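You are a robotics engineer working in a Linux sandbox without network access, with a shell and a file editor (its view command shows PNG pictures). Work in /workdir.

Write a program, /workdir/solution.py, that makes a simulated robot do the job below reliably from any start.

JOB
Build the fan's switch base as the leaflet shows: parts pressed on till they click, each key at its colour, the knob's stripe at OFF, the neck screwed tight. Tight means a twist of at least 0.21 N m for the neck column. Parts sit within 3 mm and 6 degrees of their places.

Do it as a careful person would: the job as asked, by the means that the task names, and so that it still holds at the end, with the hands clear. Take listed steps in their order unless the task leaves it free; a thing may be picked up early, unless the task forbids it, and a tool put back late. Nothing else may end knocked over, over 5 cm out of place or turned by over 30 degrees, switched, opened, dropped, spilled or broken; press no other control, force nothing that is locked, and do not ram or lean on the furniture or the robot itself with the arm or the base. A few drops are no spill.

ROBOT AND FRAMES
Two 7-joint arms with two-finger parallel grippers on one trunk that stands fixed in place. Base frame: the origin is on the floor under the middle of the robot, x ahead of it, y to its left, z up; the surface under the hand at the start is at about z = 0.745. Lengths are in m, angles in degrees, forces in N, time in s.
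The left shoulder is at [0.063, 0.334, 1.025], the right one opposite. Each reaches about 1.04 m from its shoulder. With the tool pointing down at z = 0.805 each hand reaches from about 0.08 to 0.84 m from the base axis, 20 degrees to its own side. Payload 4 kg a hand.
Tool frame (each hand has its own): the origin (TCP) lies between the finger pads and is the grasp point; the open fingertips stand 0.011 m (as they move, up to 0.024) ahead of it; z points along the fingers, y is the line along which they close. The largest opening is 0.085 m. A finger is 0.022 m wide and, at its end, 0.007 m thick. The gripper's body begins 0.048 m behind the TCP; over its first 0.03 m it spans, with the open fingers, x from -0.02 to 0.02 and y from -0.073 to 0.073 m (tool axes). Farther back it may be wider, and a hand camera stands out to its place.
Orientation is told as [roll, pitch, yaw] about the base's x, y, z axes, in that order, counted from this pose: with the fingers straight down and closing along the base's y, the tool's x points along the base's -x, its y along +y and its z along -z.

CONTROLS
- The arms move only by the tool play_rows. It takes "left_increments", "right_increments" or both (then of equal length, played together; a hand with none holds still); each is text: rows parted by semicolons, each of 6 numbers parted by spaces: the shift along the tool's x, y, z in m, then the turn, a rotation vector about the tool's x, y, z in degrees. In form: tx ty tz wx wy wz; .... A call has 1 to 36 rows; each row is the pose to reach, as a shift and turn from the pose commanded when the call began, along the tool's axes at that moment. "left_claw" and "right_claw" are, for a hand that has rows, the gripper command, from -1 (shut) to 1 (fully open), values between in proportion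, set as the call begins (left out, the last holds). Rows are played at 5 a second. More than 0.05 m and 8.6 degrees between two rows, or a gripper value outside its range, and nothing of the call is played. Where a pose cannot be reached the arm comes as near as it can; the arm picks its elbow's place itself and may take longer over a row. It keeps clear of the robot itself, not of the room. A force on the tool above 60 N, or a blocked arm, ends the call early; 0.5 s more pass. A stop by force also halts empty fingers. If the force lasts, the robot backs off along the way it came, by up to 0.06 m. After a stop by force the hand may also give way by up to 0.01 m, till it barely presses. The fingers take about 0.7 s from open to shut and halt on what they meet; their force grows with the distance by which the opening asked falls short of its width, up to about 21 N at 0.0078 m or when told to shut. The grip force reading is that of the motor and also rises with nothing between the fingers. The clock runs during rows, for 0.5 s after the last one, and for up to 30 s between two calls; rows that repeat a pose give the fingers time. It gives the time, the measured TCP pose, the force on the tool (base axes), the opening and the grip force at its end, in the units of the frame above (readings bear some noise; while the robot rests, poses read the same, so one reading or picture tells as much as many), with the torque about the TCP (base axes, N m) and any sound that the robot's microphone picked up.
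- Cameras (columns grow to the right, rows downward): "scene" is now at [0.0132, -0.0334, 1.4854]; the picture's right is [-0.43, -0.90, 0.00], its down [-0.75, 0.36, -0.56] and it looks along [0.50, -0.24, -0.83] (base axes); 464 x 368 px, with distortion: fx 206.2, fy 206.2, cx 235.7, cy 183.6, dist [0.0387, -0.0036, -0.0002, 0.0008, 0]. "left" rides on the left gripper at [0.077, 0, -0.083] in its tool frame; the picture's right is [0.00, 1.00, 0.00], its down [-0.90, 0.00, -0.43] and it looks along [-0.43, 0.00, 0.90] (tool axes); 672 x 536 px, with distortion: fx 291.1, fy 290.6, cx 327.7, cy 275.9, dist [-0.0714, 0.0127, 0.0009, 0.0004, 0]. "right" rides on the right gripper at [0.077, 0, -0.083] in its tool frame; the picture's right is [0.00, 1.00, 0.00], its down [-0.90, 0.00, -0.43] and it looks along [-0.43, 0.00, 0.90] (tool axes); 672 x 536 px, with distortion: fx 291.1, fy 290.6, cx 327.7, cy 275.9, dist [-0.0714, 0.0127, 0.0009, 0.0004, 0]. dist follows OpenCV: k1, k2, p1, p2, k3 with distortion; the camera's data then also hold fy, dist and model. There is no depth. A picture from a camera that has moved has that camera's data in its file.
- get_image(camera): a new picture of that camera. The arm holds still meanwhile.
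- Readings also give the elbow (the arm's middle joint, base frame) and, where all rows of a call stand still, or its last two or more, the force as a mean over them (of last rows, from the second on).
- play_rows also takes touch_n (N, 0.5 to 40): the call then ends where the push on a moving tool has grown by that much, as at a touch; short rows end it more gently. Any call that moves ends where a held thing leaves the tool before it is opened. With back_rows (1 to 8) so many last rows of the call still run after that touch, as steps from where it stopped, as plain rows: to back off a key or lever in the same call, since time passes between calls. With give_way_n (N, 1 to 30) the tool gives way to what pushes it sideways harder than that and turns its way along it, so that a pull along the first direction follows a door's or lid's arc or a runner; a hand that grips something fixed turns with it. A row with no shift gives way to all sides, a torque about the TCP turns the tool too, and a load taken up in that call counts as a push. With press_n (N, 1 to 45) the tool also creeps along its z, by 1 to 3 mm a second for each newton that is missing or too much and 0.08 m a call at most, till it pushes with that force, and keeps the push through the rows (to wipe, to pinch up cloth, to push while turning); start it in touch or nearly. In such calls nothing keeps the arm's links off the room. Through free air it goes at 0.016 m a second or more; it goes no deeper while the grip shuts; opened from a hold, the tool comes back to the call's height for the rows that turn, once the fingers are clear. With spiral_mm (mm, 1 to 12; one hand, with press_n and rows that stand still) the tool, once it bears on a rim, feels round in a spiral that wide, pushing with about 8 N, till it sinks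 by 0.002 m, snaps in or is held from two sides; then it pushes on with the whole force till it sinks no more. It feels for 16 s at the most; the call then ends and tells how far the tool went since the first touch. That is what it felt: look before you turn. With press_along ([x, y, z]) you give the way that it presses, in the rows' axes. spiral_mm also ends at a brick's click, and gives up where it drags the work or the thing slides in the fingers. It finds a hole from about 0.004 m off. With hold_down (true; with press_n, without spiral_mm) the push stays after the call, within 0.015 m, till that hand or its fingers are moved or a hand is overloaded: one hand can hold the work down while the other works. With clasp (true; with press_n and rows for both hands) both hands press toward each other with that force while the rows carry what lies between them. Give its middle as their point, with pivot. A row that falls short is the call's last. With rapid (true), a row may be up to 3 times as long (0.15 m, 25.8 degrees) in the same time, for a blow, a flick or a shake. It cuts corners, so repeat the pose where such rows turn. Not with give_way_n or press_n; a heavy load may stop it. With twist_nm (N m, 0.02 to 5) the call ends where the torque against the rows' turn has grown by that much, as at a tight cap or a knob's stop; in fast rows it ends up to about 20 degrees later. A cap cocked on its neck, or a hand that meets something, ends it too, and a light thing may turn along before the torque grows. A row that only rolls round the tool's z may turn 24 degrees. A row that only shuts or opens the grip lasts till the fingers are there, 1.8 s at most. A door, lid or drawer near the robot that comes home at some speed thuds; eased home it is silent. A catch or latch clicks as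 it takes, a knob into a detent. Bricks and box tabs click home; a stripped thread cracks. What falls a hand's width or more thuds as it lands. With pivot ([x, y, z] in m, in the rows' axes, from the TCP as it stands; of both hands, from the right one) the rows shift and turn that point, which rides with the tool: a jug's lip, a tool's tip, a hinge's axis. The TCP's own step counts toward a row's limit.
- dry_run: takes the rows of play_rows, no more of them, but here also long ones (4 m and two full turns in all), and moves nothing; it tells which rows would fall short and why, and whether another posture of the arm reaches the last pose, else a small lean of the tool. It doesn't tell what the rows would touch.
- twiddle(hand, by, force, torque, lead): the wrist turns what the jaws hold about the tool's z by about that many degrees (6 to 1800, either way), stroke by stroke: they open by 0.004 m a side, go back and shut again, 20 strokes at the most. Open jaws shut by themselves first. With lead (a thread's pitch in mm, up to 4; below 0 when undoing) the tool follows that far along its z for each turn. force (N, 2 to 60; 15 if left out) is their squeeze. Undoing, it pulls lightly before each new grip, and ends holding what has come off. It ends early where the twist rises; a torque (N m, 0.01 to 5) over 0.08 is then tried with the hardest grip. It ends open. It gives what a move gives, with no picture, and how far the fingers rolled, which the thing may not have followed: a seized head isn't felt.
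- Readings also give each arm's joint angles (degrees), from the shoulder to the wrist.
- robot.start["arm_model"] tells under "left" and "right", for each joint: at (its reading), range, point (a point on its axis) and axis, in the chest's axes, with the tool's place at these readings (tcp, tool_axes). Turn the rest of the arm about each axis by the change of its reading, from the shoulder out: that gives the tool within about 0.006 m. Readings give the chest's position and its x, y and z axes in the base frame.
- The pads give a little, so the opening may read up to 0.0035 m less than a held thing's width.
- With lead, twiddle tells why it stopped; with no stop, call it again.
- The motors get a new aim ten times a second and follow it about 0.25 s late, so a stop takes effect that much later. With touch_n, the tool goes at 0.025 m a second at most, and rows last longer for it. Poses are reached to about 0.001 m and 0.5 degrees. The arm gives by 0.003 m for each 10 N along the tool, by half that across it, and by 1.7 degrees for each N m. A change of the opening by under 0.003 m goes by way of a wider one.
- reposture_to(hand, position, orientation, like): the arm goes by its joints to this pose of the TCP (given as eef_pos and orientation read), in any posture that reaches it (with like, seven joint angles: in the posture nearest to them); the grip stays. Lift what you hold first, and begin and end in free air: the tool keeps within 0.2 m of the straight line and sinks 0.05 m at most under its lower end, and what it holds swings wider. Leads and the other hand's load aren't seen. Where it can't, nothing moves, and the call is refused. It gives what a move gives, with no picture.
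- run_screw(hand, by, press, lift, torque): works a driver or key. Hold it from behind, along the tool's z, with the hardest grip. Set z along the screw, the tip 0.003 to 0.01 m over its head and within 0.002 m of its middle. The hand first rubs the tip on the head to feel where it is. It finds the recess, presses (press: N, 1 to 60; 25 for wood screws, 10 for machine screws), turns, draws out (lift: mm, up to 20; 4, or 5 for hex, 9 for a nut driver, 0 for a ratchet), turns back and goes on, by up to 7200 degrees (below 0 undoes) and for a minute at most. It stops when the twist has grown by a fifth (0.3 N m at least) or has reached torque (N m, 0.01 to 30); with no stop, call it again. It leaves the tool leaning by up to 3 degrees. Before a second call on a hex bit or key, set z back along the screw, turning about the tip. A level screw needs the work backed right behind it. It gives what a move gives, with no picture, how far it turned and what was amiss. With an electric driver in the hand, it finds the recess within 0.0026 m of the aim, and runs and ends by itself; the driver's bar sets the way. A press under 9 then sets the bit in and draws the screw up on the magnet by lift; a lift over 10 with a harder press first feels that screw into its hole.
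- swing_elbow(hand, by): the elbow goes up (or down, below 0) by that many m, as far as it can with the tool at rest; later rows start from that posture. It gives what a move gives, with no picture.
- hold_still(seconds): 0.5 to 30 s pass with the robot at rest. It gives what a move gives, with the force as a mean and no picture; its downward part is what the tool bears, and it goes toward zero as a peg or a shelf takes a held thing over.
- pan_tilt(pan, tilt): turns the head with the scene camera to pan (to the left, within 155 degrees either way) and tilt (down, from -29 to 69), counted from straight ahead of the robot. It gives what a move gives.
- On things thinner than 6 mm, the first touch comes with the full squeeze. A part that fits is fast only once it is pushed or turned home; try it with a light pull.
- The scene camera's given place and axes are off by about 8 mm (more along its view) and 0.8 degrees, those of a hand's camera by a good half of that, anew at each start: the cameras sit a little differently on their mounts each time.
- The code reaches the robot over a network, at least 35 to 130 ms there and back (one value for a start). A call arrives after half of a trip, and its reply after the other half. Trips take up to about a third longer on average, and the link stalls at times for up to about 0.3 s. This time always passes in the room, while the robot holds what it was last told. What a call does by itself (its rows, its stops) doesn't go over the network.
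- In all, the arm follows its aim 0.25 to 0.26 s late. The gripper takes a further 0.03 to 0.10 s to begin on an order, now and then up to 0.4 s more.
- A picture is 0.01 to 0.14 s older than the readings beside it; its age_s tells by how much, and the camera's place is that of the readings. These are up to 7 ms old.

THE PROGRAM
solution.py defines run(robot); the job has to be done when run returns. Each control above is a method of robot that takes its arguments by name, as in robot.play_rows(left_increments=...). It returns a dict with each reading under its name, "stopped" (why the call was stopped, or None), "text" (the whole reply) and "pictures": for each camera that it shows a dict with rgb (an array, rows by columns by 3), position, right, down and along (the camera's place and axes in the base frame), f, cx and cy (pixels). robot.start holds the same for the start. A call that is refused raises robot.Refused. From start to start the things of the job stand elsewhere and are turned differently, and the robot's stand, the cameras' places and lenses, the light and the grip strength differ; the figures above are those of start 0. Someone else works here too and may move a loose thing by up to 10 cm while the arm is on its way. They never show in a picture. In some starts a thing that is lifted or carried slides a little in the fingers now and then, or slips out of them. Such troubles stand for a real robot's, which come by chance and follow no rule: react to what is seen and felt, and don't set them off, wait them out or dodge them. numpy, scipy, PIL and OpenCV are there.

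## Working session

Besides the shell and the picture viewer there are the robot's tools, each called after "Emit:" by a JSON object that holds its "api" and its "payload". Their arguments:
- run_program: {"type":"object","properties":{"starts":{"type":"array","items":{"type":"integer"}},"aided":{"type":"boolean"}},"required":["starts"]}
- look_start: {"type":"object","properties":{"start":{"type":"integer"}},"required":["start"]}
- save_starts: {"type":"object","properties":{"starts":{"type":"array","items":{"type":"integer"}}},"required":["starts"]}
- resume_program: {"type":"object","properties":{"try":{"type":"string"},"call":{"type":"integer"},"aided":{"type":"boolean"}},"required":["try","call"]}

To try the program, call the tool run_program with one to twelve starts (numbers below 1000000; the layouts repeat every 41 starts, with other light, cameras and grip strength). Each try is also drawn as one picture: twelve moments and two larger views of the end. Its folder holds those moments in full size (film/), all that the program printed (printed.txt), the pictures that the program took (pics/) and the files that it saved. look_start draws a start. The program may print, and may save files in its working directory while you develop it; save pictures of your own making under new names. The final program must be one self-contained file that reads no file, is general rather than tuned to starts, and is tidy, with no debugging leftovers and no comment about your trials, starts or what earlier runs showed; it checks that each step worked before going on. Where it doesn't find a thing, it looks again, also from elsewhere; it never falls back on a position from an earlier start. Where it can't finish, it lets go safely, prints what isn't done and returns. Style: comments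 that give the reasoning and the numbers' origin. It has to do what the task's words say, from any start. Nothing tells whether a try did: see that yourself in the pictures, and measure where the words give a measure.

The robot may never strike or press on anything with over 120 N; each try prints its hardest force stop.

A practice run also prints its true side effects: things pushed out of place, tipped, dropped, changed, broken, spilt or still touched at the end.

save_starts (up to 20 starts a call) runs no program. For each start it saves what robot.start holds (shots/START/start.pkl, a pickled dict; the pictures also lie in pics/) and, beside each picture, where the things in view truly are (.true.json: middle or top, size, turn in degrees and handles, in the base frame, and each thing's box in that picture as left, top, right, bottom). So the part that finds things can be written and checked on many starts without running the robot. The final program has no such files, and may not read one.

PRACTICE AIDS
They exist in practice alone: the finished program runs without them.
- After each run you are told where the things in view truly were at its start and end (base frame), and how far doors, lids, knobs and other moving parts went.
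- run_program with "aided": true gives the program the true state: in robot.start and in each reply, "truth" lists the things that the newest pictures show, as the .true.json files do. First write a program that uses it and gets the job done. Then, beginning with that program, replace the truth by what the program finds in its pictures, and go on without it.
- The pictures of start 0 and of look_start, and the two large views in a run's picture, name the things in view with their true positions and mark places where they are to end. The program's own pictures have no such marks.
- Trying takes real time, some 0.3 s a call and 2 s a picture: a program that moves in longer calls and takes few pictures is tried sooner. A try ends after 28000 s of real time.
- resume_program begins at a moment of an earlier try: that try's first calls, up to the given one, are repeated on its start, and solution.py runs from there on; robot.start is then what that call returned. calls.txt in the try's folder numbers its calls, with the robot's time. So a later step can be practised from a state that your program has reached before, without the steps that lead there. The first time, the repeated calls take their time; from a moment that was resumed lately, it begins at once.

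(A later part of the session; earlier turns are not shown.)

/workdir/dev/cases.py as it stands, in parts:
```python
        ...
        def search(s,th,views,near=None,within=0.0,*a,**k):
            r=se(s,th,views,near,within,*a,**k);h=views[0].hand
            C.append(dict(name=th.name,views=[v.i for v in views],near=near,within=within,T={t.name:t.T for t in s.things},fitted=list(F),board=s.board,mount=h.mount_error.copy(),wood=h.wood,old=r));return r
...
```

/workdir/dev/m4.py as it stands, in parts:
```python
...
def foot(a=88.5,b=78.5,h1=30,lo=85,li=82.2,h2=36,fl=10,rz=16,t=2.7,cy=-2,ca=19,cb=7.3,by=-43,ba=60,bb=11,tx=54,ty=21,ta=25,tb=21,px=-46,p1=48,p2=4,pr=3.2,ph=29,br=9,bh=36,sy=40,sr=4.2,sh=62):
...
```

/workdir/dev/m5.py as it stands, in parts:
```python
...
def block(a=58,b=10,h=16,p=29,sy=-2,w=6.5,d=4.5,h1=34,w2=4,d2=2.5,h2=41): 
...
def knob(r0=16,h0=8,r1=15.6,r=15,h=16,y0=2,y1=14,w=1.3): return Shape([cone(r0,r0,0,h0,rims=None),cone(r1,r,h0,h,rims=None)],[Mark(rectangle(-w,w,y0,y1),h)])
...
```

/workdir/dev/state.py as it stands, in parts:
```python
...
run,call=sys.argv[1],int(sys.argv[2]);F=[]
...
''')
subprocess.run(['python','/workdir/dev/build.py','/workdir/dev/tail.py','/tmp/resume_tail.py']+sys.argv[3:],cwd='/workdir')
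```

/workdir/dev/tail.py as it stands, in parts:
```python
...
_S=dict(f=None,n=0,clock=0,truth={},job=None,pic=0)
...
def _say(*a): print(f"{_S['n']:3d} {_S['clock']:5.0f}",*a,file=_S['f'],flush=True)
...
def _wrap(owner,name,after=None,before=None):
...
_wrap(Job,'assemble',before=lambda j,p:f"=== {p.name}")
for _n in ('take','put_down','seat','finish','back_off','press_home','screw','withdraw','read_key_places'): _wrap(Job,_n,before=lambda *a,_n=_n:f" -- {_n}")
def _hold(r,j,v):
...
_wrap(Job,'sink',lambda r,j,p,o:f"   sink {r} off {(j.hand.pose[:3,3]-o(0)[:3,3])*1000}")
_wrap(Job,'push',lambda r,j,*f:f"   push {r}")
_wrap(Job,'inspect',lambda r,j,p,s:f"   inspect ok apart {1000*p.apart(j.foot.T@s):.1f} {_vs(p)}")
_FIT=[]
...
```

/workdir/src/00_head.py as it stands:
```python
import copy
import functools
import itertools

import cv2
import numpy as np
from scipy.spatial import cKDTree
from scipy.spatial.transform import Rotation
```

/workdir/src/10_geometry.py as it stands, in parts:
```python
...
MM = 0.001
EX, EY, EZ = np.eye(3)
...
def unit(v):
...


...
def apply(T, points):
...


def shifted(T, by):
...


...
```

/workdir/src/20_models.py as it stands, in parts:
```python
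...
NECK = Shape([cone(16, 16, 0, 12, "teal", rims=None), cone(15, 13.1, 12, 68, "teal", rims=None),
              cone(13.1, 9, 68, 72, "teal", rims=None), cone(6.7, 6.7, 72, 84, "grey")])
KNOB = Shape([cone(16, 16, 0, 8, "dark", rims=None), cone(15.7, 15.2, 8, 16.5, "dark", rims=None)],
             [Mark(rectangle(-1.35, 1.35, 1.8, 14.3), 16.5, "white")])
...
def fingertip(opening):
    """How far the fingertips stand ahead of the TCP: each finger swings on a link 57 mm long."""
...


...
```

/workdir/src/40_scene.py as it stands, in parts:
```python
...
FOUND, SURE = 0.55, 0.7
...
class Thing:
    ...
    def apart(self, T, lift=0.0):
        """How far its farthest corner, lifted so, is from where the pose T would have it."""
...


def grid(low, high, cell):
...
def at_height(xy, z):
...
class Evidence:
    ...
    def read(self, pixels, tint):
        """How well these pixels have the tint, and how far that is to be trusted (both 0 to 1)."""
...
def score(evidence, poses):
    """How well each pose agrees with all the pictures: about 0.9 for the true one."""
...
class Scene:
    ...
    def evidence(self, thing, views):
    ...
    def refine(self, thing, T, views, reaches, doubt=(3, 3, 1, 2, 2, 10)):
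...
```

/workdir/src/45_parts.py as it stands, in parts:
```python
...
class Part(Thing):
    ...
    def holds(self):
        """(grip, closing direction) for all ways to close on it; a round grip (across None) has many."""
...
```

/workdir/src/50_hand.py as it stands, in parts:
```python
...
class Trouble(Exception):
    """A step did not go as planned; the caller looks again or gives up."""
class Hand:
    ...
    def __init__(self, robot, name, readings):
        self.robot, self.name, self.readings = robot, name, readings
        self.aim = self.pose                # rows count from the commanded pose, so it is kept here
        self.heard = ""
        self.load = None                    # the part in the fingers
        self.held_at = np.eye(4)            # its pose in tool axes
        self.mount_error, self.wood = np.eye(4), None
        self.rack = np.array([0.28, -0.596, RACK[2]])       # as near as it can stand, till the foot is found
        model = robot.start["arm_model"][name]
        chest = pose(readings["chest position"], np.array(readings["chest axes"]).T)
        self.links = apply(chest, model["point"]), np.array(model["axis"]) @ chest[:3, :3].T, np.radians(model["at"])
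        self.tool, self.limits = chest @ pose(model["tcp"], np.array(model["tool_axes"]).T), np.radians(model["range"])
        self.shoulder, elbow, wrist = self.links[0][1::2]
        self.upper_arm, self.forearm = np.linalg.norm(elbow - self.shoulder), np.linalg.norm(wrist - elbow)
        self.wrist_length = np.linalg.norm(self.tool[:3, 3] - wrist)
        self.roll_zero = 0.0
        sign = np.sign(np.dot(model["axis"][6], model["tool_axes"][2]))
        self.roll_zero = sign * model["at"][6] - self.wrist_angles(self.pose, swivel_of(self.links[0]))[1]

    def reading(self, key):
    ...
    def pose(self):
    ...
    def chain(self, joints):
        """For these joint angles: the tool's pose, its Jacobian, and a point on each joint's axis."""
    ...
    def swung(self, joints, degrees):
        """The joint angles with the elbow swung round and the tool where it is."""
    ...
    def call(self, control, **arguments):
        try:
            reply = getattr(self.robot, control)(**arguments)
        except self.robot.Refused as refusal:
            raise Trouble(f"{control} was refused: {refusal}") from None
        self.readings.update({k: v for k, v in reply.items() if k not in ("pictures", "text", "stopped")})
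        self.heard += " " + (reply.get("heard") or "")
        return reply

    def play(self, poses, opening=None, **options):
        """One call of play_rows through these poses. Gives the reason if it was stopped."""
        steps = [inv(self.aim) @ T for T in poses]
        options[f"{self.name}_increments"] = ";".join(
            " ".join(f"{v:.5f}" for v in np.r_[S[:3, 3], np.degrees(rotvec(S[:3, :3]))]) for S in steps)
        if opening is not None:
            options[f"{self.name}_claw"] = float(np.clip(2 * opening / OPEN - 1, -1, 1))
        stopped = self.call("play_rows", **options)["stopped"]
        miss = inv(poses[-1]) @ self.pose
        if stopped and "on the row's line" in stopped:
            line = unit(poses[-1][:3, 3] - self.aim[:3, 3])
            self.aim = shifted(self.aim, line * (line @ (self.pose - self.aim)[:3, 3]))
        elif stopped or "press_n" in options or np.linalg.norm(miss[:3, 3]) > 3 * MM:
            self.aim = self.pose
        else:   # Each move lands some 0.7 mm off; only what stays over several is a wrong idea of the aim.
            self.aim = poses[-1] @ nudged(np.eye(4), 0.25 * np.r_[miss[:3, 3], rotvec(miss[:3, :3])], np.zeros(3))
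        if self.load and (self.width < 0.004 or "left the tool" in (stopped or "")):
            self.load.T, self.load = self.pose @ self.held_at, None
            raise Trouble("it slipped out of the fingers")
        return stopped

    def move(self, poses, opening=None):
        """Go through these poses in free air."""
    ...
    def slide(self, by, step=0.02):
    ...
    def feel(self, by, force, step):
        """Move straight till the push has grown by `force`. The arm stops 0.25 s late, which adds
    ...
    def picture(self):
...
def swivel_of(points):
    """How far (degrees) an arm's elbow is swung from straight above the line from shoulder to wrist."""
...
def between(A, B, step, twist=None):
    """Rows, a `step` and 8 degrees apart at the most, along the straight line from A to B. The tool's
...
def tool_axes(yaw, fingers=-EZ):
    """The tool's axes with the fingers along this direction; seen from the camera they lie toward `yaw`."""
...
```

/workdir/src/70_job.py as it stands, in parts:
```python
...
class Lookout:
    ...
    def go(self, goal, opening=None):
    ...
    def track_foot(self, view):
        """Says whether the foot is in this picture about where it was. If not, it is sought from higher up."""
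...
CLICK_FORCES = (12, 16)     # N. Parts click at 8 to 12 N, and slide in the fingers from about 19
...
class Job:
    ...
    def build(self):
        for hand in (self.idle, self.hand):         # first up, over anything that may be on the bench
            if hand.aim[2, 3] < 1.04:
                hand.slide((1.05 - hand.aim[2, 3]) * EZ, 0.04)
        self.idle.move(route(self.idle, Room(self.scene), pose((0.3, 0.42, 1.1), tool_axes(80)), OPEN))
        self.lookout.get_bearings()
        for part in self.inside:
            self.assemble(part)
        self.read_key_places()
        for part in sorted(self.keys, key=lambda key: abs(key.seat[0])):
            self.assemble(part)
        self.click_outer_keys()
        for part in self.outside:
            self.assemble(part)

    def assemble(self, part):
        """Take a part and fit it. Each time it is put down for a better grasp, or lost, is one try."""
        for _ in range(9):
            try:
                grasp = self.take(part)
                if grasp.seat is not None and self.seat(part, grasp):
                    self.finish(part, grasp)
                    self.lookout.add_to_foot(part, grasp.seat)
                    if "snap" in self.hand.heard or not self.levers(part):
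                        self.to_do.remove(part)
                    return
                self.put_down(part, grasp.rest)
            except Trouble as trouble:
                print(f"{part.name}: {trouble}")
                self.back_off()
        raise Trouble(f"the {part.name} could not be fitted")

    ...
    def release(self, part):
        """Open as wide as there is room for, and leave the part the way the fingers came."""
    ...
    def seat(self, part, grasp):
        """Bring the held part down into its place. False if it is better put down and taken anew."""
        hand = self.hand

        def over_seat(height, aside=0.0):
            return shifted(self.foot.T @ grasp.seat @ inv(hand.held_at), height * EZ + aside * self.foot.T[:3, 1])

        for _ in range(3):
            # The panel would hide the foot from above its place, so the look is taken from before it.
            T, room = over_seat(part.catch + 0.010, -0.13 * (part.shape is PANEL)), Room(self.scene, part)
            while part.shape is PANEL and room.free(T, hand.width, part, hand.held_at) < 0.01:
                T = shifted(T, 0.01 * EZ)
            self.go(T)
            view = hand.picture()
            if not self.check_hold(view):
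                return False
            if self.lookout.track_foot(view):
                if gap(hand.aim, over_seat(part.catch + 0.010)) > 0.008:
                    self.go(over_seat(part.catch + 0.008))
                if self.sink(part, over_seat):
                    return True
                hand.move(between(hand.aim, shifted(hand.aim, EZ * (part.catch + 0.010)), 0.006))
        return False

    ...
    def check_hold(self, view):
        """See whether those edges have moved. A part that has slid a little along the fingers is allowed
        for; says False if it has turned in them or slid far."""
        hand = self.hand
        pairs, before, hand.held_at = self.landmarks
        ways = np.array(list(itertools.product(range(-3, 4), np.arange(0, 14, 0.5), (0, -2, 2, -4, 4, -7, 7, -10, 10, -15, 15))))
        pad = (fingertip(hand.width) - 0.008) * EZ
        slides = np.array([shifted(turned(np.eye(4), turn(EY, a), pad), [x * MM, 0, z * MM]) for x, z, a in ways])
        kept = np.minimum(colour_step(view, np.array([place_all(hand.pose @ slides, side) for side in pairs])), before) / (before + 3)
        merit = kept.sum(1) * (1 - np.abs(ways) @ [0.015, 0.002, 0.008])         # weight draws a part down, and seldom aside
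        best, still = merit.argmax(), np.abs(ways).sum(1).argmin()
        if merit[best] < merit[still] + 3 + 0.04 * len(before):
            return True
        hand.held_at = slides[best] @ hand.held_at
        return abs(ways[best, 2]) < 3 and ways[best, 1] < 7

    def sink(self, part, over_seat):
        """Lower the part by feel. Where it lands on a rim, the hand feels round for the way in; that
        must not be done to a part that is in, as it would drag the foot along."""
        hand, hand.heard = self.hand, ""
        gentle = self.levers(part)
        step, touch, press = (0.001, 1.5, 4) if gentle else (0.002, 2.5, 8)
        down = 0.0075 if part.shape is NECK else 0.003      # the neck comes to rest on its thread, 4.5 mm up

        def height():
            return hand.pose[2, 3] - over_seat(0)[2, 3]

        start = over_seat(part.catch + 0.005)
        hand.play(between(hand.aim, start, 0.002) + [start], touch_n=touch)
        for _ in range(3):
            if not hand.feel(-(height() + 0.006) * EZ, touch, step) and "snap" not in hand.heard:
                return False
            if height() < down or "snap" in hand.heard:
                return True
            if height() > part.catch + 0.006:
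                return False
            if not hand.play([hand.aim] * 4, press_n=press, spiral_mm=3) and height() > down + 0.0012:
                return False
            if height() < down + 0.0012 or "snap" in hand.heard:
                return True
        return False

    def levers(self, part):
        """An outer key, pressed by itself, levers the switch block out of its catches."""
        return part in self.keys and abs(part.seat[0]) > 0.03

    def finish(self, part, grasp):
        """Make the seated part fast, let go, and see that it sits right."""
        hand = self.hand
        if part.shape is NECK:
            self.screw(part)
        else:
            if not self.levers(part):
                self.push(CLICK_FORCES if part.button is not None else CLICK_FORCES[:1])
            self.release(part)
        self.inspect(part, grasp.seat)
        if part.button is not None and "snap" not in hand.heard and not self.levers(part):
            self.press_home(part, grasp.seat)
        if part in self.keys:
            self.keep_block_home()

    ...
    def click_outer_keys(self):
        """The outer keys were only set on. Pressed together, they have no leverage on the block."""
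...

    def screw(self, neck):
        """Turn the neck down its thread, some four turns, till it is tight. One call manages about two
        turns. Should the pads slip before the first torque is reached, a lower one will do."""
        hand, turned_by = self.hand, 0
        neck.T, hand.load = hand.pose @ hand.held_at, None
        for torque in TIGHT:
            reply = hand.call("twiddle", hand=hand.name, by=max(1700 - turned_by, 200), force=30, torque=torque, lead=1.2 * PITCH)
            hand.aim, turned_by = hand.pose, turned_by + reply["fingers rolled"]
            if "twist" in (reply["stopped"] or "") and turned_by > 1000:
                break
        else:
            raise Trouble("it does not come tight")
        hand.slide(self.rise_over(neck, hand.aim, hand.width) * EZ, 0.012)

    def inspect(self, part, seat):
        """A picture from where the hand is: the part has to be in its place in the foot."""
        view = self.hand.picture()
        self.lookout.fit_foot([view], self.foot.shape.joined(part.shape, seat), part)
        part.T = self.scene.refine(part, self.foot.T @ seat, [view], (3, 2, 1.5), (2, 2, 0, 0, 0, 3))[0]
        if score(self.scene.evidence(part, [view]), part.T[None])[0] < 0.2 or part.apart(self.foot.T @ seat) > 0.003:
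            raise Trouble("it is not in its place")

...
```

```bash
cd /workdir; grep -h "hold ok" runs/02[01]*/steps.txt runs/019*/steps.txt | grep -v "moved \[ *-\?0\. *-\?0\. *-\?0\.\] \[ *-\?0\. *-\?0\. *-\?0\.\]" | cut -c1-200; echo; grep -c "hold ok" runs/02[01]*/steps.txt runs/019*/steps.txt; dev/L 021_start72 272 319 170
```

```text
228   531    hold ok=True n=42 moved [0.  0.  2.5] [0. 0. 0.] at [ 567.5 -322.3  818.7] yaw 89.7 tilt 0 | ERR [-0.5 -0.3 -1.3] dyaw -0.3 true tilt 0
 92   178    hold ok=True n=216 moved [0.  0.  0.5] [0. 0. 0.] at [ 683.6 -331.5  801.1] yaw -89.8 tilt 0 | ERR [-0.4 -0.5 -0.9] dyaw 0.2 true tilt 0
146   387    hold ok=True n=36 moved [-3.  0.  0.] [0. 0. 0.] at [ 565.  -265.8  821.7] yaw 89.9 tilt 0 | ERR [-1.   0.2 -0.3] dyaw -0.1 true tilt 0
 31    76    hold ok=True n=151 moved [1. 0. 0.] [0. 0. 0.] at [ 689.2 -284.2  803.5] yaw -90.4 tilt 0 | ERR [ 0.2 -0.2 -0.5] dyaw -0.4 true tilt 0
115   221    hold ok=True n=363 moved [ 1. -0.  0.] [0. 0. 0.] at [ 534.7 -329.7  828.3] yaw -91.9 tilt 0 | ERR [-0.3  0.3 -0.7] dyaw 0.1 true tilt 0
178   442    hold ok=False n=45 moved [-3.   0.   0.6] [0. 7. 0.] at [ 621.5 -345.9  820.8] yaw 88.1 tilt 7 | ERR [ 0.5  0.1 -0.2] dyaw 0.1 true tilt 0
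312   787    hold ok=True n=35 moved [-3.  0.  3.] [0. 0. 0.] at [ 621.6 -291.7  820.2] yaw 88.1 tilt 0 | ERR [-0.4 -2.7 -2.8] dyaw 0.1 true tilt 180
 39    83    hold ok=True moved [0.1 0.  0.8] [0. 0. 0.] share 0.60 at [ 639.6 -234.1  803.5] yaw 90.1 tilt 0 | ERR [-0.4 -0.1 -0.5] dyaw 0.1 true tilt 0
 88   165    hold ok=True moved [-0.3  0.   0.4] [0. 0. 0.] share 0.53 at [ 611.2 -279.8  792.3] yaw -90.1 tilt 0 | ERR [ 0.2  0.2 -0.7] dyaw -0.1 true tilt 0
109   199    hold ok=True moved [0.8 0.  0.3] [0. 0. 0.] share 0.50 at [ 570.2 -280.2  799.4] yaw -90.2 tilt 0 | ERR [ 0.2 -0.2  4.4] dyaw -0.2 true tilt 0
123   222    hold ok=True moved [ 2.6  0.  -1.1] [0.  0.7 0. ] share 0.54 at [ 633.4 -334.4  801.6] yaw -89.9 tilt 1 | ERR [ 0.4 -1.4  1.6] dyaw 0.1 true tilt 0
140   257    hold ok=True moved [-0.7  0.  -1.4] [-0.   0.2  0. ] share 0.73 at [ 482.7 -279.9  831.2] yaw -90.0 tilt 0 | ERR [-0.3  0.1  0.2] dyaw 0.0 true tilt 0
156   287    hold ok=True moved [1.  0.  0.6] [0. 0. 0.] share 0.43 at [ 651.8 -281.3  868.3] yaw -29.8 tilt 0 | ERR [-0.2 -0.3 -0.7] dyaw -0.0 true tilt 0
173   438    hold ok=True moved [-2.7  0.   2.6] [-0.   5.1  0. ] share 0.82 at [ 569.  -265.1  820.8] yaw 89.6 tilt 5 | ERR [ 0.  -0.1 -0.2] dyaw -0.4 true tilt 3
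196   478    hold ok=True moved [-0.2 -0.   0.3] [-0.  -2.6  0. ] share 0.68 at [ 568.4 -293.5  821.4] yaw 89.9 tilt 2 | ERR [-0.6  1.5 -1.6] dyaw -0.1 true tilt 0
212   506    hold ok=True moved [0.4 0.  0.2] [0. 0. 0.] share 0.57 at [ 569.6 -236.3  822.4] yaw 89.8 tilt 0 | ERR [ 0.6  0.7 -0.6] dyaw -0.2 true tilt 0
 33    76    hold ok=True moved [-0.4  0.   0.9] [0. 0. 0.] share 0.80 at [ 640.2 -233.4  803.7] yaw -89.7 tilt 0 | ERR [-0.8 -0.4 -0.3] dyaw 0.3 true tilt 0
 31    70    hold ok=True moved [ 0.1  0.  -0. ] [0. 0. 0.] share 0.67 at [ 639.  -234.2  803.9] yaw 90.0 tilt 0 | ERR [ 0.  -0.2 -0.1] dyaw -0.0 true tilt 0

runs/020_start33/steps.txt:4
runs/021_start66/steps.txt:10
runs/021_start67/steps.txt:9
runs/021_start71/steps.txt:3
runs/021_start72/steps.txt:21
runs/019_start33/steps.txt:9
runs/019_start37/steps.txt:1
runs/019_start39/steps.txt:1
272 684 x4 p=[560.8 -151.6 810.8] F=[-0.5 -0.2 -0.4] w=42.1 sw=17 
272 684 -- take
273 686 x4 {'claw': 1.0} p=[541.6 -222.6 837.5] F=[0.1 -0.1 -0.3] w=85.2 sw=15 
274 686 search red key n=1 w=0.012 -> 0.91 at [560.6 -151.4 760.4] yaw 89.8 tilt 1 | ERR [0.6 0.6 -0.6] dyaw -0.2 tt 180
274 686 spot red key same=True at [560.4 -151.4 761. ] yaw 89.7 tilt 0 | ERR [0.4 0.6 -0. ] dyaw -0.3 tt 180
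274 686 grasp SEAT w=28 open=44 lean=0 skew=0 cost=0.2 tip=[0. 0. 2.5] room=30.0
275 688 x4 {'claw': 0.03} p=[558.3 -150.6 810.7] F=[0.2 -0.3 -0.6] w=43.9 sw=16 
276 688 search red key n=2 w=0.012 -> 0.92 at [560.4 -151.5 760.4] yaw 89.6 tilt 1 | ERR [0.4 0.5 -0.6] dyaw -0.4 tt 180
276 688 spot red key same=True at [560.4 -151.4 761. ] yaw 89.8 tilt 0 | ERR [0.4 0.6 -0. ] dyaw -0.2 tt 180
277 691 x8 {'touch_n': 4} p=[560.6 -151.4 779. ] F=[-0.5 0.3 -0.4] w=43.9 sw=17 
278 692 x1 {'claw': -1.0} p=[560.6 -151.2 779.3] F=[0.5 -0.1 0.6] w=27.7 sw=17 
280 694 x4 p=[560.9 -151.7 804.4] F=[0.4 -0.2 -0.6] w=27.7 sw=17 
280 694 -- seat
281 696 x8 p=[622.3 -286.9 840.4] F=[-1.2 0.1 0.2] w=27.7 sw=18 
282 696 hold ok=True n=32 moved [0. 0. 0.] [0. 0. 0.] at [622.3 -287.1 822.1] yaw 88.3 tilt 0 | ERR [0.3 -0.1 -0.9] dyaw 0.3 tt 179
282 696 foot share 0.69 at [665.6 -333.2 821.5] yaw -91.8 tilt 0 | ERR [-0.4 -0.2 -0. ] dyaw 0.2 tt 0
283 698 x4 {'touch_n': 1.5} p=[622.3 -287.9 836.5] F=[-0.4 0. -0.5] w=27.7 sw=18 
284 701 x20 {'touch_n': 1.5} p=[622.2 -287.5 830. ] F=[0.4 0.4 0.9] w=27.7 sw=18 TOUCH row 8 
285 718 x4 {'press_n': 4, 'spiral_mm': 3} p=[625.6 -287.6 829.8] F=[-1.9 1.1 5.4] w=27.7 sw=18 
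285 718 sink False off [3.7 0.5 6.5]
286 720 x4 p=[624.9 -289.3 845. ] F=[-0.2 -0.1 0.5] w=27.7 sw=18 
287 721 x3 p=[621.4 -289.6 838.2] F=[-0.6 0.6 0.3] w=27.7 sw=18 
288 721 hold ok=True n=32 moved [0. 0. 0.] [0. 0. 0.] at [621.3 -289.8 819.9] yaw 88.9 tilt 0 | ERR [0.3 0.2 -0.1] dyaw -0.1 tt 179
288 721 foot share 0.65 at [665.6 -333.2 821.5] yaw -91.8 tilt 0 | ERR [-0.4 -0.2 -0. ] dyaw 0.2 tt 0
289 723 x4 {'touch_n': 1.5} p=[621.7 -288.5 833.3] F=[-1.3 0.4 -1. ] w=27.7 sw=18 
290 725 x16 {'touch_n': 1.5} p=[621.5 -289.3 830.1] F=[0.5 -0.1 1.4] w=27.7 sw=17 TOUCH row 7 
291 743 x4 {'press_n': 4, 'spiral_mm': 3} p=[622. -291.9 829.7] F=[0.9 -0.1 3.7] w=27.7 sw=17 
291 743 sink False off [0.1 -3.7 6.4]
292 744 x4 p=[620.9 -292.1 845.1] F=[-0.1 -0.2 -1.1] w=27.7 sw=18 
293 745 x3 p=[621.4 -288.8 838.3] F=[0.4 0. 0.1] w=27.7 sw=17 
294 745 hold ok=True n=32 moved [0. 0. 0.] [0. 0. 0.] at [621.3 -289. 820. ] yaw 88.5 tilt 0 | ERR [0.3 0. -0. ] dyaw 0.5 tt 179
294 745 foot share 0.64 at [665.5 -333.5 821.5] yaw -91.8 tilt 0 | ERR [-0.5 -0.5 0. ] dyaw 0.2 tt 0
295 748 x4 {'touch_n': 1.5} p=[620.3 -288.4 833.5] F=[-0.4 0.2 -1.2] w=27.7 sw=17 
296 750 x17 {'touch_n': 1.5} p=[621.4 -288.9 829.7] F=[0. 0.8 1.2] w=27.7 sw=17 TOUCH row 6 
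297 767 x4 {'press_n': 4, 'spiral_mm': 3} p=[621.4 -292.3 829.9] F=[1.3 0.9 4. ] w=27.7 sw=18 
297 767 sink False off [-0.4 -3.9 6.6]
298 768 x4 p=[619.9 -293.1 845.2] F=[-0.4 0.6 0.7] w=27.7 sw=18 
298 768 -- put_down
299 771 x8 p=[558.9 -150.8 792.1] F=[-0.2 -1.3 0. ] w=27.7 sw=16 
300 773 x12 {'touch_n': 2} p=[556.5 -151.1 779.2] F=[-0.3 0.5 0.4] w=27.7 sw=16 TOUCH row 8 
301 774 x1 {'claw': -0.01} p=[557.6 -151.4 779. ] F=[0.1 0.4 -0.3] w=41.9 sw=17 
302 775 x4 p=[557.3 -151.6 808.5] F=[1.1 0.3 0.1] w=41.9 sw=17 
302 775 -- take
303 777 x4 {'claw': 1.0} p=[535.2 -221.8 835.9] F=[0.2 -0.7 -0.1] w=85.3 sw=15 
304 777 search red key n=1 w=0.012 -> 0.93 at [557.2 -151. 760.9] yaw 90.5 tilt 1 | ERR [0.2 -0. -0.1] dyaw 0.5 tt 180
304 777 spot red key same=True at [557.2 -151. 761. ] yaw 90.5 tilt 0 | ERR [0.2 -0. -0. ] dyaw 0.5 tt 180
304 777 grasp SEAT w=28 open=44 lean=0 skew=0 cost=0.2 tip=[0. 0. 2.5] room=30.0
305 780 x4 {'claw': 0.03} p=[557. -151. 811.6] F=[-0.1 0.5 0. ] w=43.9 sw=17 
306 780 search red key n=2 w=0.012 -> 0.92 at [557.1 -150.9 760.9] yaw 90.4 tilt 1 | ERR [0.1 0.1 -0.1] dyaw 0.4 tt 180
306 780 spot red key same=True at [557. -151. 761.] yaw 90.3 tilt 0 | ERR [0. 0. -0.] dyaw 0.3 tt 180
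307 782 x8 {'touch_n': 4} p=[557. -151.2 780.2] F=[0.5 -0.1 -0.9] w=43.9 sw=18 
308 784 x1 {'claw': -1.0} p=[556.9 -151.1 780.1] F=[0.2 0. -0.8] w=28.1 sw=17 
310 785 x4 p=[558.5 -150.2 805.1] F=[-0.1 0.3 -0.5] w=28.1 sw=17 
310 785 -- seat
311 787 x8 p=[621.7 -288.8 842.3] F=[0.6 -0.7 -0.1] w=28.1 sw=18 
312 787 hold ok=True n=35 moved [-3. 0. 3.] [0. 0. 0.] at [621.6 -291.7 820.2] yaw 88.1 tilt 0 | ERR [-0.4 -2.7 -2.8] dyaw 0.1 tt 180
312 787 foot share 0.67 at [665.6 -333.1 821.5] yaw -91.7 tilt 0 | ERR [-0.4 -0.1 0. ] dyaw 0.3 tt 0
313 790 x4 {'touch_n': 1.5} p=[621.7 -285.6 839.5] F=[-0.1 0. -0.1] w=28.1 sw=18 
314 792 x19 {'touch_n': 1.5} p=[622. -285.4 831.5] F=[-0.1 -0.4 0.7] w=28.1 sw=17 TOUCH row 10 
315 810 x4 {'press_n': 4, 'spiral_mm': 3} p=[625. -285.2 831.1] F=[0.6 1.8 3.5] w=28.1 sw=17 
315 810 sink True off [3. 0.2 4. ]
315 810 -- finish
316 811 x1 {'claw': -0.00} p=[624.7 -285.5 831.1] F=[0.2 -0.3 0.1] w=42.1 sw=17 
317 812 x4 p=[625.8 -287.4 859.1] F=[-0.2 0.3 -0.9] w=42.1 sw=17 
318 812 foot share 0.63 at [665.6 -333. 821.5] yaw -91.7 tilt 0 | ERR [-0.4 0. 0. ] dyaw 0.3 tt 0
318 812 inspect ok apart 1.8 at [620.5 -287.5 805. ] yaw 88.8 tilt 0 | ERR [-18.5 3.5 -2. ] dyaw 0.8 tt 90
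318 812 === blue key
318 812 -- take
319 817 x12 {'claw': 1.0} p=[383.7 -542.8 827.5] F=[-0.1 -0.4 -0.6] w=85.3 sw=15 
```

```bash
cd /workdir; python - <<'EOF'
def sub(p,*pairs):
    s=open(p).read()
    for a,b in pairs:
        assert s.count(a)==1,(p,a,s.count(a));s=s.replace(a,b)
    open(p,'w').write(s)
sub('src/00_head.py',('import itertools\n','import itertools\nimport re\n'))
sub('src/50_hand.py',
('''        self.heard = ""
        self.load''','''        self.clicks, self.sprung = 0, False     # the clicks heard, and whether the last sound was a catch springing open
        self.load'''),
('''        self.heard += " " + (reply.get("heard") or "")
''','''        for sound in re.findall("snap|pop", reply.get("heard") or ""):
            self.clicks, self.sprung = self.clicks + (sound == "snap"), sound == "pop"
'''),
('''            line = unit(poses[-1][:3, 3] - self.aim[:3, 3])
            self.aim = shifted(self.aim, line * (line @ (self.pose - self.aim)[:3, 3]))
''','''            row = int(re.search(r"row (\\d+)", stopped)[1])
            before, end = ([self.aim] + poses)[row - 1:row + 1]
            line = unit((end - before)[:3, 3])
            self.aim = shifted(end, line * (line @ (self.pose - end)[:3, 3]))
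'''))
s=open('src/70_job.py').read()
a=s.index('    def sink(self');b=s.index('    def screw(self')
s=s[:a]+'''    def sink(self, part, over_seat):
        """Lower the part by feel. Where it lands on a rim, the hand feels round for the way in; that
        must not be done to a part that is in, as it would drag the foot along."""
        hand = self.hand
        down = 0.0075 if part.shape is NECK else 0.003      # the neck comes to rest on its thread, 4.5 mm up

        def height():
            return hand.pose[2, 3] - over_seat(0)[2, 3]

        start = over_seat(part.catch + 0.005)
        hand.play(between(hand.aim, start, 0.002) + [start], touch_n=2.5)
        for _ in range(3):
            if not hand.feel(-(height() + 0.006) * EZ, 2.5, 0.002) and not hand.clicks:
                return False
            if height() < down or hand.clicks:
                return True
            if height() > part.catch + 0.006:
                return False
            if not hand.play([hand.aim] * 4, press_n=8, spiral_mm=3) and height() > down + 0.0012:
                return False
            if height() < down + 0.0012 or hand.clicks:
                return True
        return False

    def peck(self, part, over_seat):
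        """Lower a key or the knob. Feeling round sideways may spring the part below out of its catches, so
        from a rim it is lifted and set down anew, at the likeliest spot that no landing has ruled out.
        The aim is good to about 1.1 mm, and the stems have some 0.4 mm of play."""
        hand, seat = self.hand, over_seat(0)
        spots = at_height(grid((-3, -3), (3.1, 3.1), 0.25), 0.0) * MM
        chance = np.exp(-(spots ** 2).sum(2) / (2 * (1.1 * MM) ** 2))
        over, force, rim = (part.catch + 0.004) * EZ, 1.5, 0.0
        for _ in range(16):
            lifted, start = shifted(hand.aim, max(seat[2, 3] + over[2] - hand.aim[2, 3], 0) * EZ), shifted(seat, over)
            rows = [lifted] + between(lifted, start, 0.002) + [start] + between(start, shifted(start, -(over[2] + 0.005) * EZ), 0.001)
            stopped = hand.play(rows, touch_n=force)
            landed = (hand.pose - seat)[:3, 3]
            if not stopped or landed[2] > part.catch + 0.006:
                return False
            if landed[2] < max(0.003, rim - 0.7 * part.catch):
                return True
            rim = max(rim, landed[2])
            if landed[2] < max(rim, part.catch) - 0.002:        # part of the way in, and rubbing
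                over, force = landed, 3.5
            else:
                chance *= 1 - 0.9 * np.exp(-((spots - landed)[..., :2] ** 2).sum(2) / (0.5 * MM) ** 2)
                over, force = spots.reshape(-1, 3)[cv2.GaussianBlur(chance, (0, 0), 2).argmax()] + (landed[2] + 0.002) * EZ, 1.5
        return False

    def levers(self, part):
        """An outer key, pressed by itself, levers the switch block out of its catches."""
        return part in self.keys and abs(part.seat[0]) > 0.03

    def insert(self, part, over_seat):
        """Lower the held part and push it home. False if it has to be lifted off again: after a pop, only
        a push through a part that is still loose takes the one below back into its catches."""
        hand, hand.clicks = self.hand, 0
        rides = part in self.keys or part.shape is KNOB
        clicks = 1 + (rides and hand.sprung)
        if not (self.peck if rides else self.sink)(part, over_seat):
            return False
        if part.shape is NECK or self.levers(part):
            return True
        self.push(CLICK_FORCES[:1] if part.button is None else CLICK_FORCES, clicks)
        return part.button is None or not (hand.clicks and hand.sprung)

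    def finish(self, part, seat):
        """Let go of the part, see that it sits right, and make it fast if it is not yet."""
        hand = self.hand
        if part.shape is NECK:
            self.screw(part)
        else:
            self.release(part)
        self.inspect(part, seat)
        if part.button is not None and not self.levers(part) and (hand.sprung or not hand.clicks):
            self.press_home(part, seat)

    def push(self, forces, clicks):
        """Push down, harder each time, till so many clicks were heard. The arm gives 0.55 mm for each newton."""
        hand = self.hand
        for force in forces:
            more = force - max(hand.reading("force")[2], 0)         # a call that ran out of rows leaves its push on
            if hand.clicks < clicks and more > 1:
                hand.feel(-(0.005 + 0.00055 * more) * EZ, more, 0.0012)

    def press(self, tips, opening, forces, clicks):
        """Push with the fingertips at this pose in the foot's frame."""
        hand = self.hand
        T = self.foot.T @ shifted(tips, fingertip(opening) * EZ)
        self.go(shifted(T, 0.03 * EZ))
        hand.move(between(hand.aim, shifted(T, 0.028 * EZ), 0.01) * 3, opening)
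        hand.move(between(hand.aim, shifted(T, 0.006 * EZ), 0.008))
        hand.feel(-0.012 * EZ, 1.5, 0.001)
        self.push(forces, clicks)
        hand.slide(0.035 * EZ, 0.012)

    def press_home(self, part, seat):
        """Click a part in with the shut fingertips, which can push harder than a grip holds."""
        hand, hand.clicks = self.hand, 0
        for forces in ((16, 20), (20, 26), (26,)):
            self.press(pose(apply(seat, part.button), self.foot.T[:3, :3].T @ hand.aim[:3, :3]), 0.0, forces, 1)
            if hand.clicks and not hand.sprung:
                return
            self.inspect(part, seat)
        raise Trouble("it does not click")

    def click_together(self, keys):
        """The outer keys were only set on. Pressed at once, one under each fingertip, they have no leverage
        on the block. Should it spring out all the same, the next key takes it home again."""
        hand, hand.clicks = self.hand, 0
        tops = [key.seat + key.button for key in keys]
        clicks = len(keys) + hand.sprung
        for tips, opening in ((np.mean(tops, 0), 0.080), (np.mean(tops, 0), 0.080), (tops[0], 0.0), (tops[1], 0.0)):
            self.press(pose(tips, tool_axes(-90)), opening, (20, 26, 32) if opening else CLICK_FORCES, clicks)
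            if hand.clicks >= len(keys):
                self.to_do = [part for part in self.to_do if part not in keys]
                return
            self.lookout.track_foot(hand.picture())

'''+s[b:]
open('src/70_job.py','w').write(s)
sub('src/70_job.py',
('''        for part in sorted(self.keys, key=lambda key: abs(key.seat[0])):
            self.assemble(part)
        self.click_outer_keys()
        for part in self.outside:
            self.assemble(part)
''','''        outer = [key for key in self.keys if self.levers(key)]
        for part in outer:
            self.assemble(part)
        self.click_together(outer)
        for part in [key for key in self.keys if key not in outer] + self.outside:
            self.assemble(part)
'''),
('self.finish(part, grasp)\n','self.finish(part, grasp.seat)\n'),
('''if "snap" in self.hand.heard or not self.levers(part):''','''if not self.levers(part):'''),
('''                if self.sink(part, over_seat):
                    return True
                hand.move(between(hand.aim, shifted(hand.aim, EZ * (part.catch + 0.010)), 0.006))''','''                if self.insert(part, over_seat):
                    return True
                hand.slide((part.catch + 0.010) * EZ, 0.003)'''),
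('''        for; says False if it has turned in them or slid far."""''','''        for; says False if it has turned in them or slid far. A slide along the line of sight hardly shows,
        so for a key, with its narrow socket, little is too far."""'''),
('''        return abs(ways[best, 2]) < 3 and ways[best, 1] < 7''','''        return abs(ways[best, 2]) < 3 and np.hypot(*ways[best, :2]) < (2 if hand.load in self.keys else 7)'''),
('''        part.T = self.scene.refine(part, self.foot.T @ seat, [view], (3, 2, 1.5), (2, 2, 0, 0, 0, 3))[0]
        if score(self.scene.evidence(part, [view]), part.T[None])[0] < 0.2 or part.apart(self.foot.T @ seat) > 0.003:''',
'''        part.T, edges = self.scene.refine(part, self.foot.T @ seat, [view], (3, 2, 1.5), (2, 2, 0, 0, 0, 3))
        colours = score(self.scene.evidence(part, [view]), part.T[None])[0]         # says nothing where it is of the foot's colour
        if colours < FOUND and (colours < 0.2 or edges < 0.35) or part.apart(self.foot.T @ seat) > 0.003:'''))
sub('dev/tail.py',("_wrap(Job,'push',lambda r,j,*f:f\"   push {r}\")","_wrap(Job,'peck',lambda r,j,p,o:f\"   peck {r} off {(j.hand.pose[:3,3]-o(0)[:3,3])*1000}\")\n_wrap(Job,'push',lambda r,j,*f:f\"   push {j.hand.clicks} sprung {j.hand.sprung}\")"),
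("'read_key_places')","'read_key_places','click_together')"),
("_wrap(Job,'inspect',","_wrap(Scene,'refine',lambda r,s,th,T,v,re_,doubt=None:f\"   edges {r[1]:.2f} colours {score(s.evidence(th,v),r[0][None])[0]:.2f}\" if doubt==(2,2,0,0,0,3) else None)\n_wrap(Job,'inspect',"))
EOF
grep -n "heard" src/*; cat dev/build.py
```

```text
src/50_hand.py:24:        self.clicks, self.sprung = 0, False     # the clicks heard, and whether the last sound was a catch springing open
src/50_hand.py:174:        for sound in re.findall("snap|pop", reply.get("heard") or ""):
src/70_job.py:394:        """Push down, harder each time, till so many clicks were heard. The arm gives 0.55 mm for each newton."""
# python dev/build.py [extra.py]  -> solution.py (src + optional practice-only tail)
import sys,glob
txt=''.join(open(f).read() for f in sorted(glob.glob('/workdir/src/*.py')))
import re
txt=re.sub(r'\n{4,}','\n\n\n',txt)
for e in sys.argv[1:]: txt+='\n\n'+open(e).read()
open('/workdir/solution.py','w').write(txt)
```

```bash
cd /workdir; cat > /tmp/exp4.py <<'EOF'
def _rest(j):
    h=j.hand;A=h.aim.copy();F=j.foot.T;key=j.keys[0]
    for dx,dy in ((0,0),(1.5,0),(0,-1.5),(-1.2,1.2),(2,1),(-0.8,-0.8),(0.7,0.7)):
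        _say('>> offset',dx,dy)
        o=lambda z:pose([0.5683+dx*MM,-0.2367+dy*MM,0.8288+z],A[:3,:3])
        j.peck(key,o);h.slide(0.017*EZ,0.003)
    h.picture();_say([(t['name'][:10],t['centre'],t['tilt']) for t in _S['truth'] if 'key' in t['name'] or 'foot' in t['name']])
    h.slide(0.03*EZ)
    now=np.radians(h.reading('joint angles'))
    for w in (-12,-12,-12,12,12,12):
        now=h.swung(np.radians(h.reading('joint angles')),w);_say('want',swivel_of(h.chain(now)[2]),np.degrees(now))
        h.call("reposture_to", hand=h.name, position=h.reading("eef_pos").tolist(),orientation=h.reading("orientation").tolist(), like=np.degrees(now).tolist());h.aim=h.pose
        _say('got',h.reading('joint angles'),h.reading('orientation'))
    h.slide(0.02*EZ)
EOF
cd dev; python state.py 021_start67 180 /tmp/exp4.py
```

```text
['weight', 'capacitor', 'switch block', 'timer', 'panel', 'neck', 'white key', 'yellow key']
```

Emit:
{"api": "resume_program", "payload": {"try": "021_start67", "call": 180, "aided": true}}

```text
start 67: the program ran to its end; ended at 639 s after 89 calls; force stops 0; side effects: none; picture: runs/027_start67/film.png
truly, at the start (base frame, m): iron ballast weight middle [0.561, 0.107, 0.756], turned 93.0 degrees; top panel middle [0.66, -0.551, 0.764], turned -91.0 degrees; capacitor middle [0.786, -0.026, 0.757], turned 100.0 degrees; key switch block middle [0.554, -0.017, 0.774], turned 148.0 degrees; clockwork timer middle [0.641, -0.12, 0.774], turned -103.0 degrees; neck column middle [0.442, -0.007, 0.787], turned -121.0 degrees; speed key middle [0.465, -0.546, 0.758], turned -69.0 degrees; speed key middle [0.653, -0.407, 0.761], turned 4.0 degrees; speed key middle [0.401, -0.504, 0.752], turned 77.0 degrees;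 speed key middle [0.507, -0.466, 0.761], turned 101.0 degrees; timer knob middle [0.493, -0.12, 0.762], turned -120.0 degrees; lamp lens middle [0.422, -0.276, 0.753], turned -82.0 degrees; desk fan foot middle [0.613, -0.28, 0.785], turned -90.0 degrees; switch parts board middle [0.613, -0.28, 0.749], turned -90.0 degrees; yellow t-shirt middle [0.561, 0.258, 0.777], its own corners (two of the hem, then the upper outer ends) [[0.54, 0.315, 0.746], [0.587, 0.265, 0.746], [0.551, 0.152, 0.749], [0.525, 0.23, 0.746]], the middle of its top edge [0.528, 0.243, 0.804], 18% lying open
truly, at the end (base frame, m): top panel middle [0.614, -0.28, 0.794], turned -90.0 degrees; key switch block middle [0.571, -0.28, 0.785], turned -90.0 degrees; clockwork timer middle [0.633, -0.332, 0.785], turned -90.0 degrees; neck column middle [0.653, -0.28, 0.847], turned 180.0 degrees; speed key middle [0.544, -0.234, 0.8], turned 89.0 degrees; speed key middle [0.568, -0.265, 0.805], turned 90.0 degrees; speed key middle [0.568, -0.294, 0.805], turned 91.0 degrees; speed key middle [0.507, -0.466, 0.761], turned 101.0 degrees; timer knob middle [0.493, -0.12, 0.762], turned -120.0 degrees; lamp lens middle [0.422, -0.276, 0.753], turned -82.0 degrees; desk fan foot middle [0.613, -0.28, 0.785], turned -90.0 degrees; switch parts board middle [0.613, -0.28, 0.749], turned -90.0 degrees; yellow t-shirt middle [0.561, 0.258, 0.777], its own corners (two of the hem, then the upper outer ends) [[0.54, 0.315, 0.746], [0.587, 0.265, 0.746], [0.551, 0.152, 0.749], [0.525, 0.23, 0.746]], the middle of its top edge [0.528, 0.243, 0.804], 18% lying open
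Not fitted: red key, blue key, knob, lens.
```

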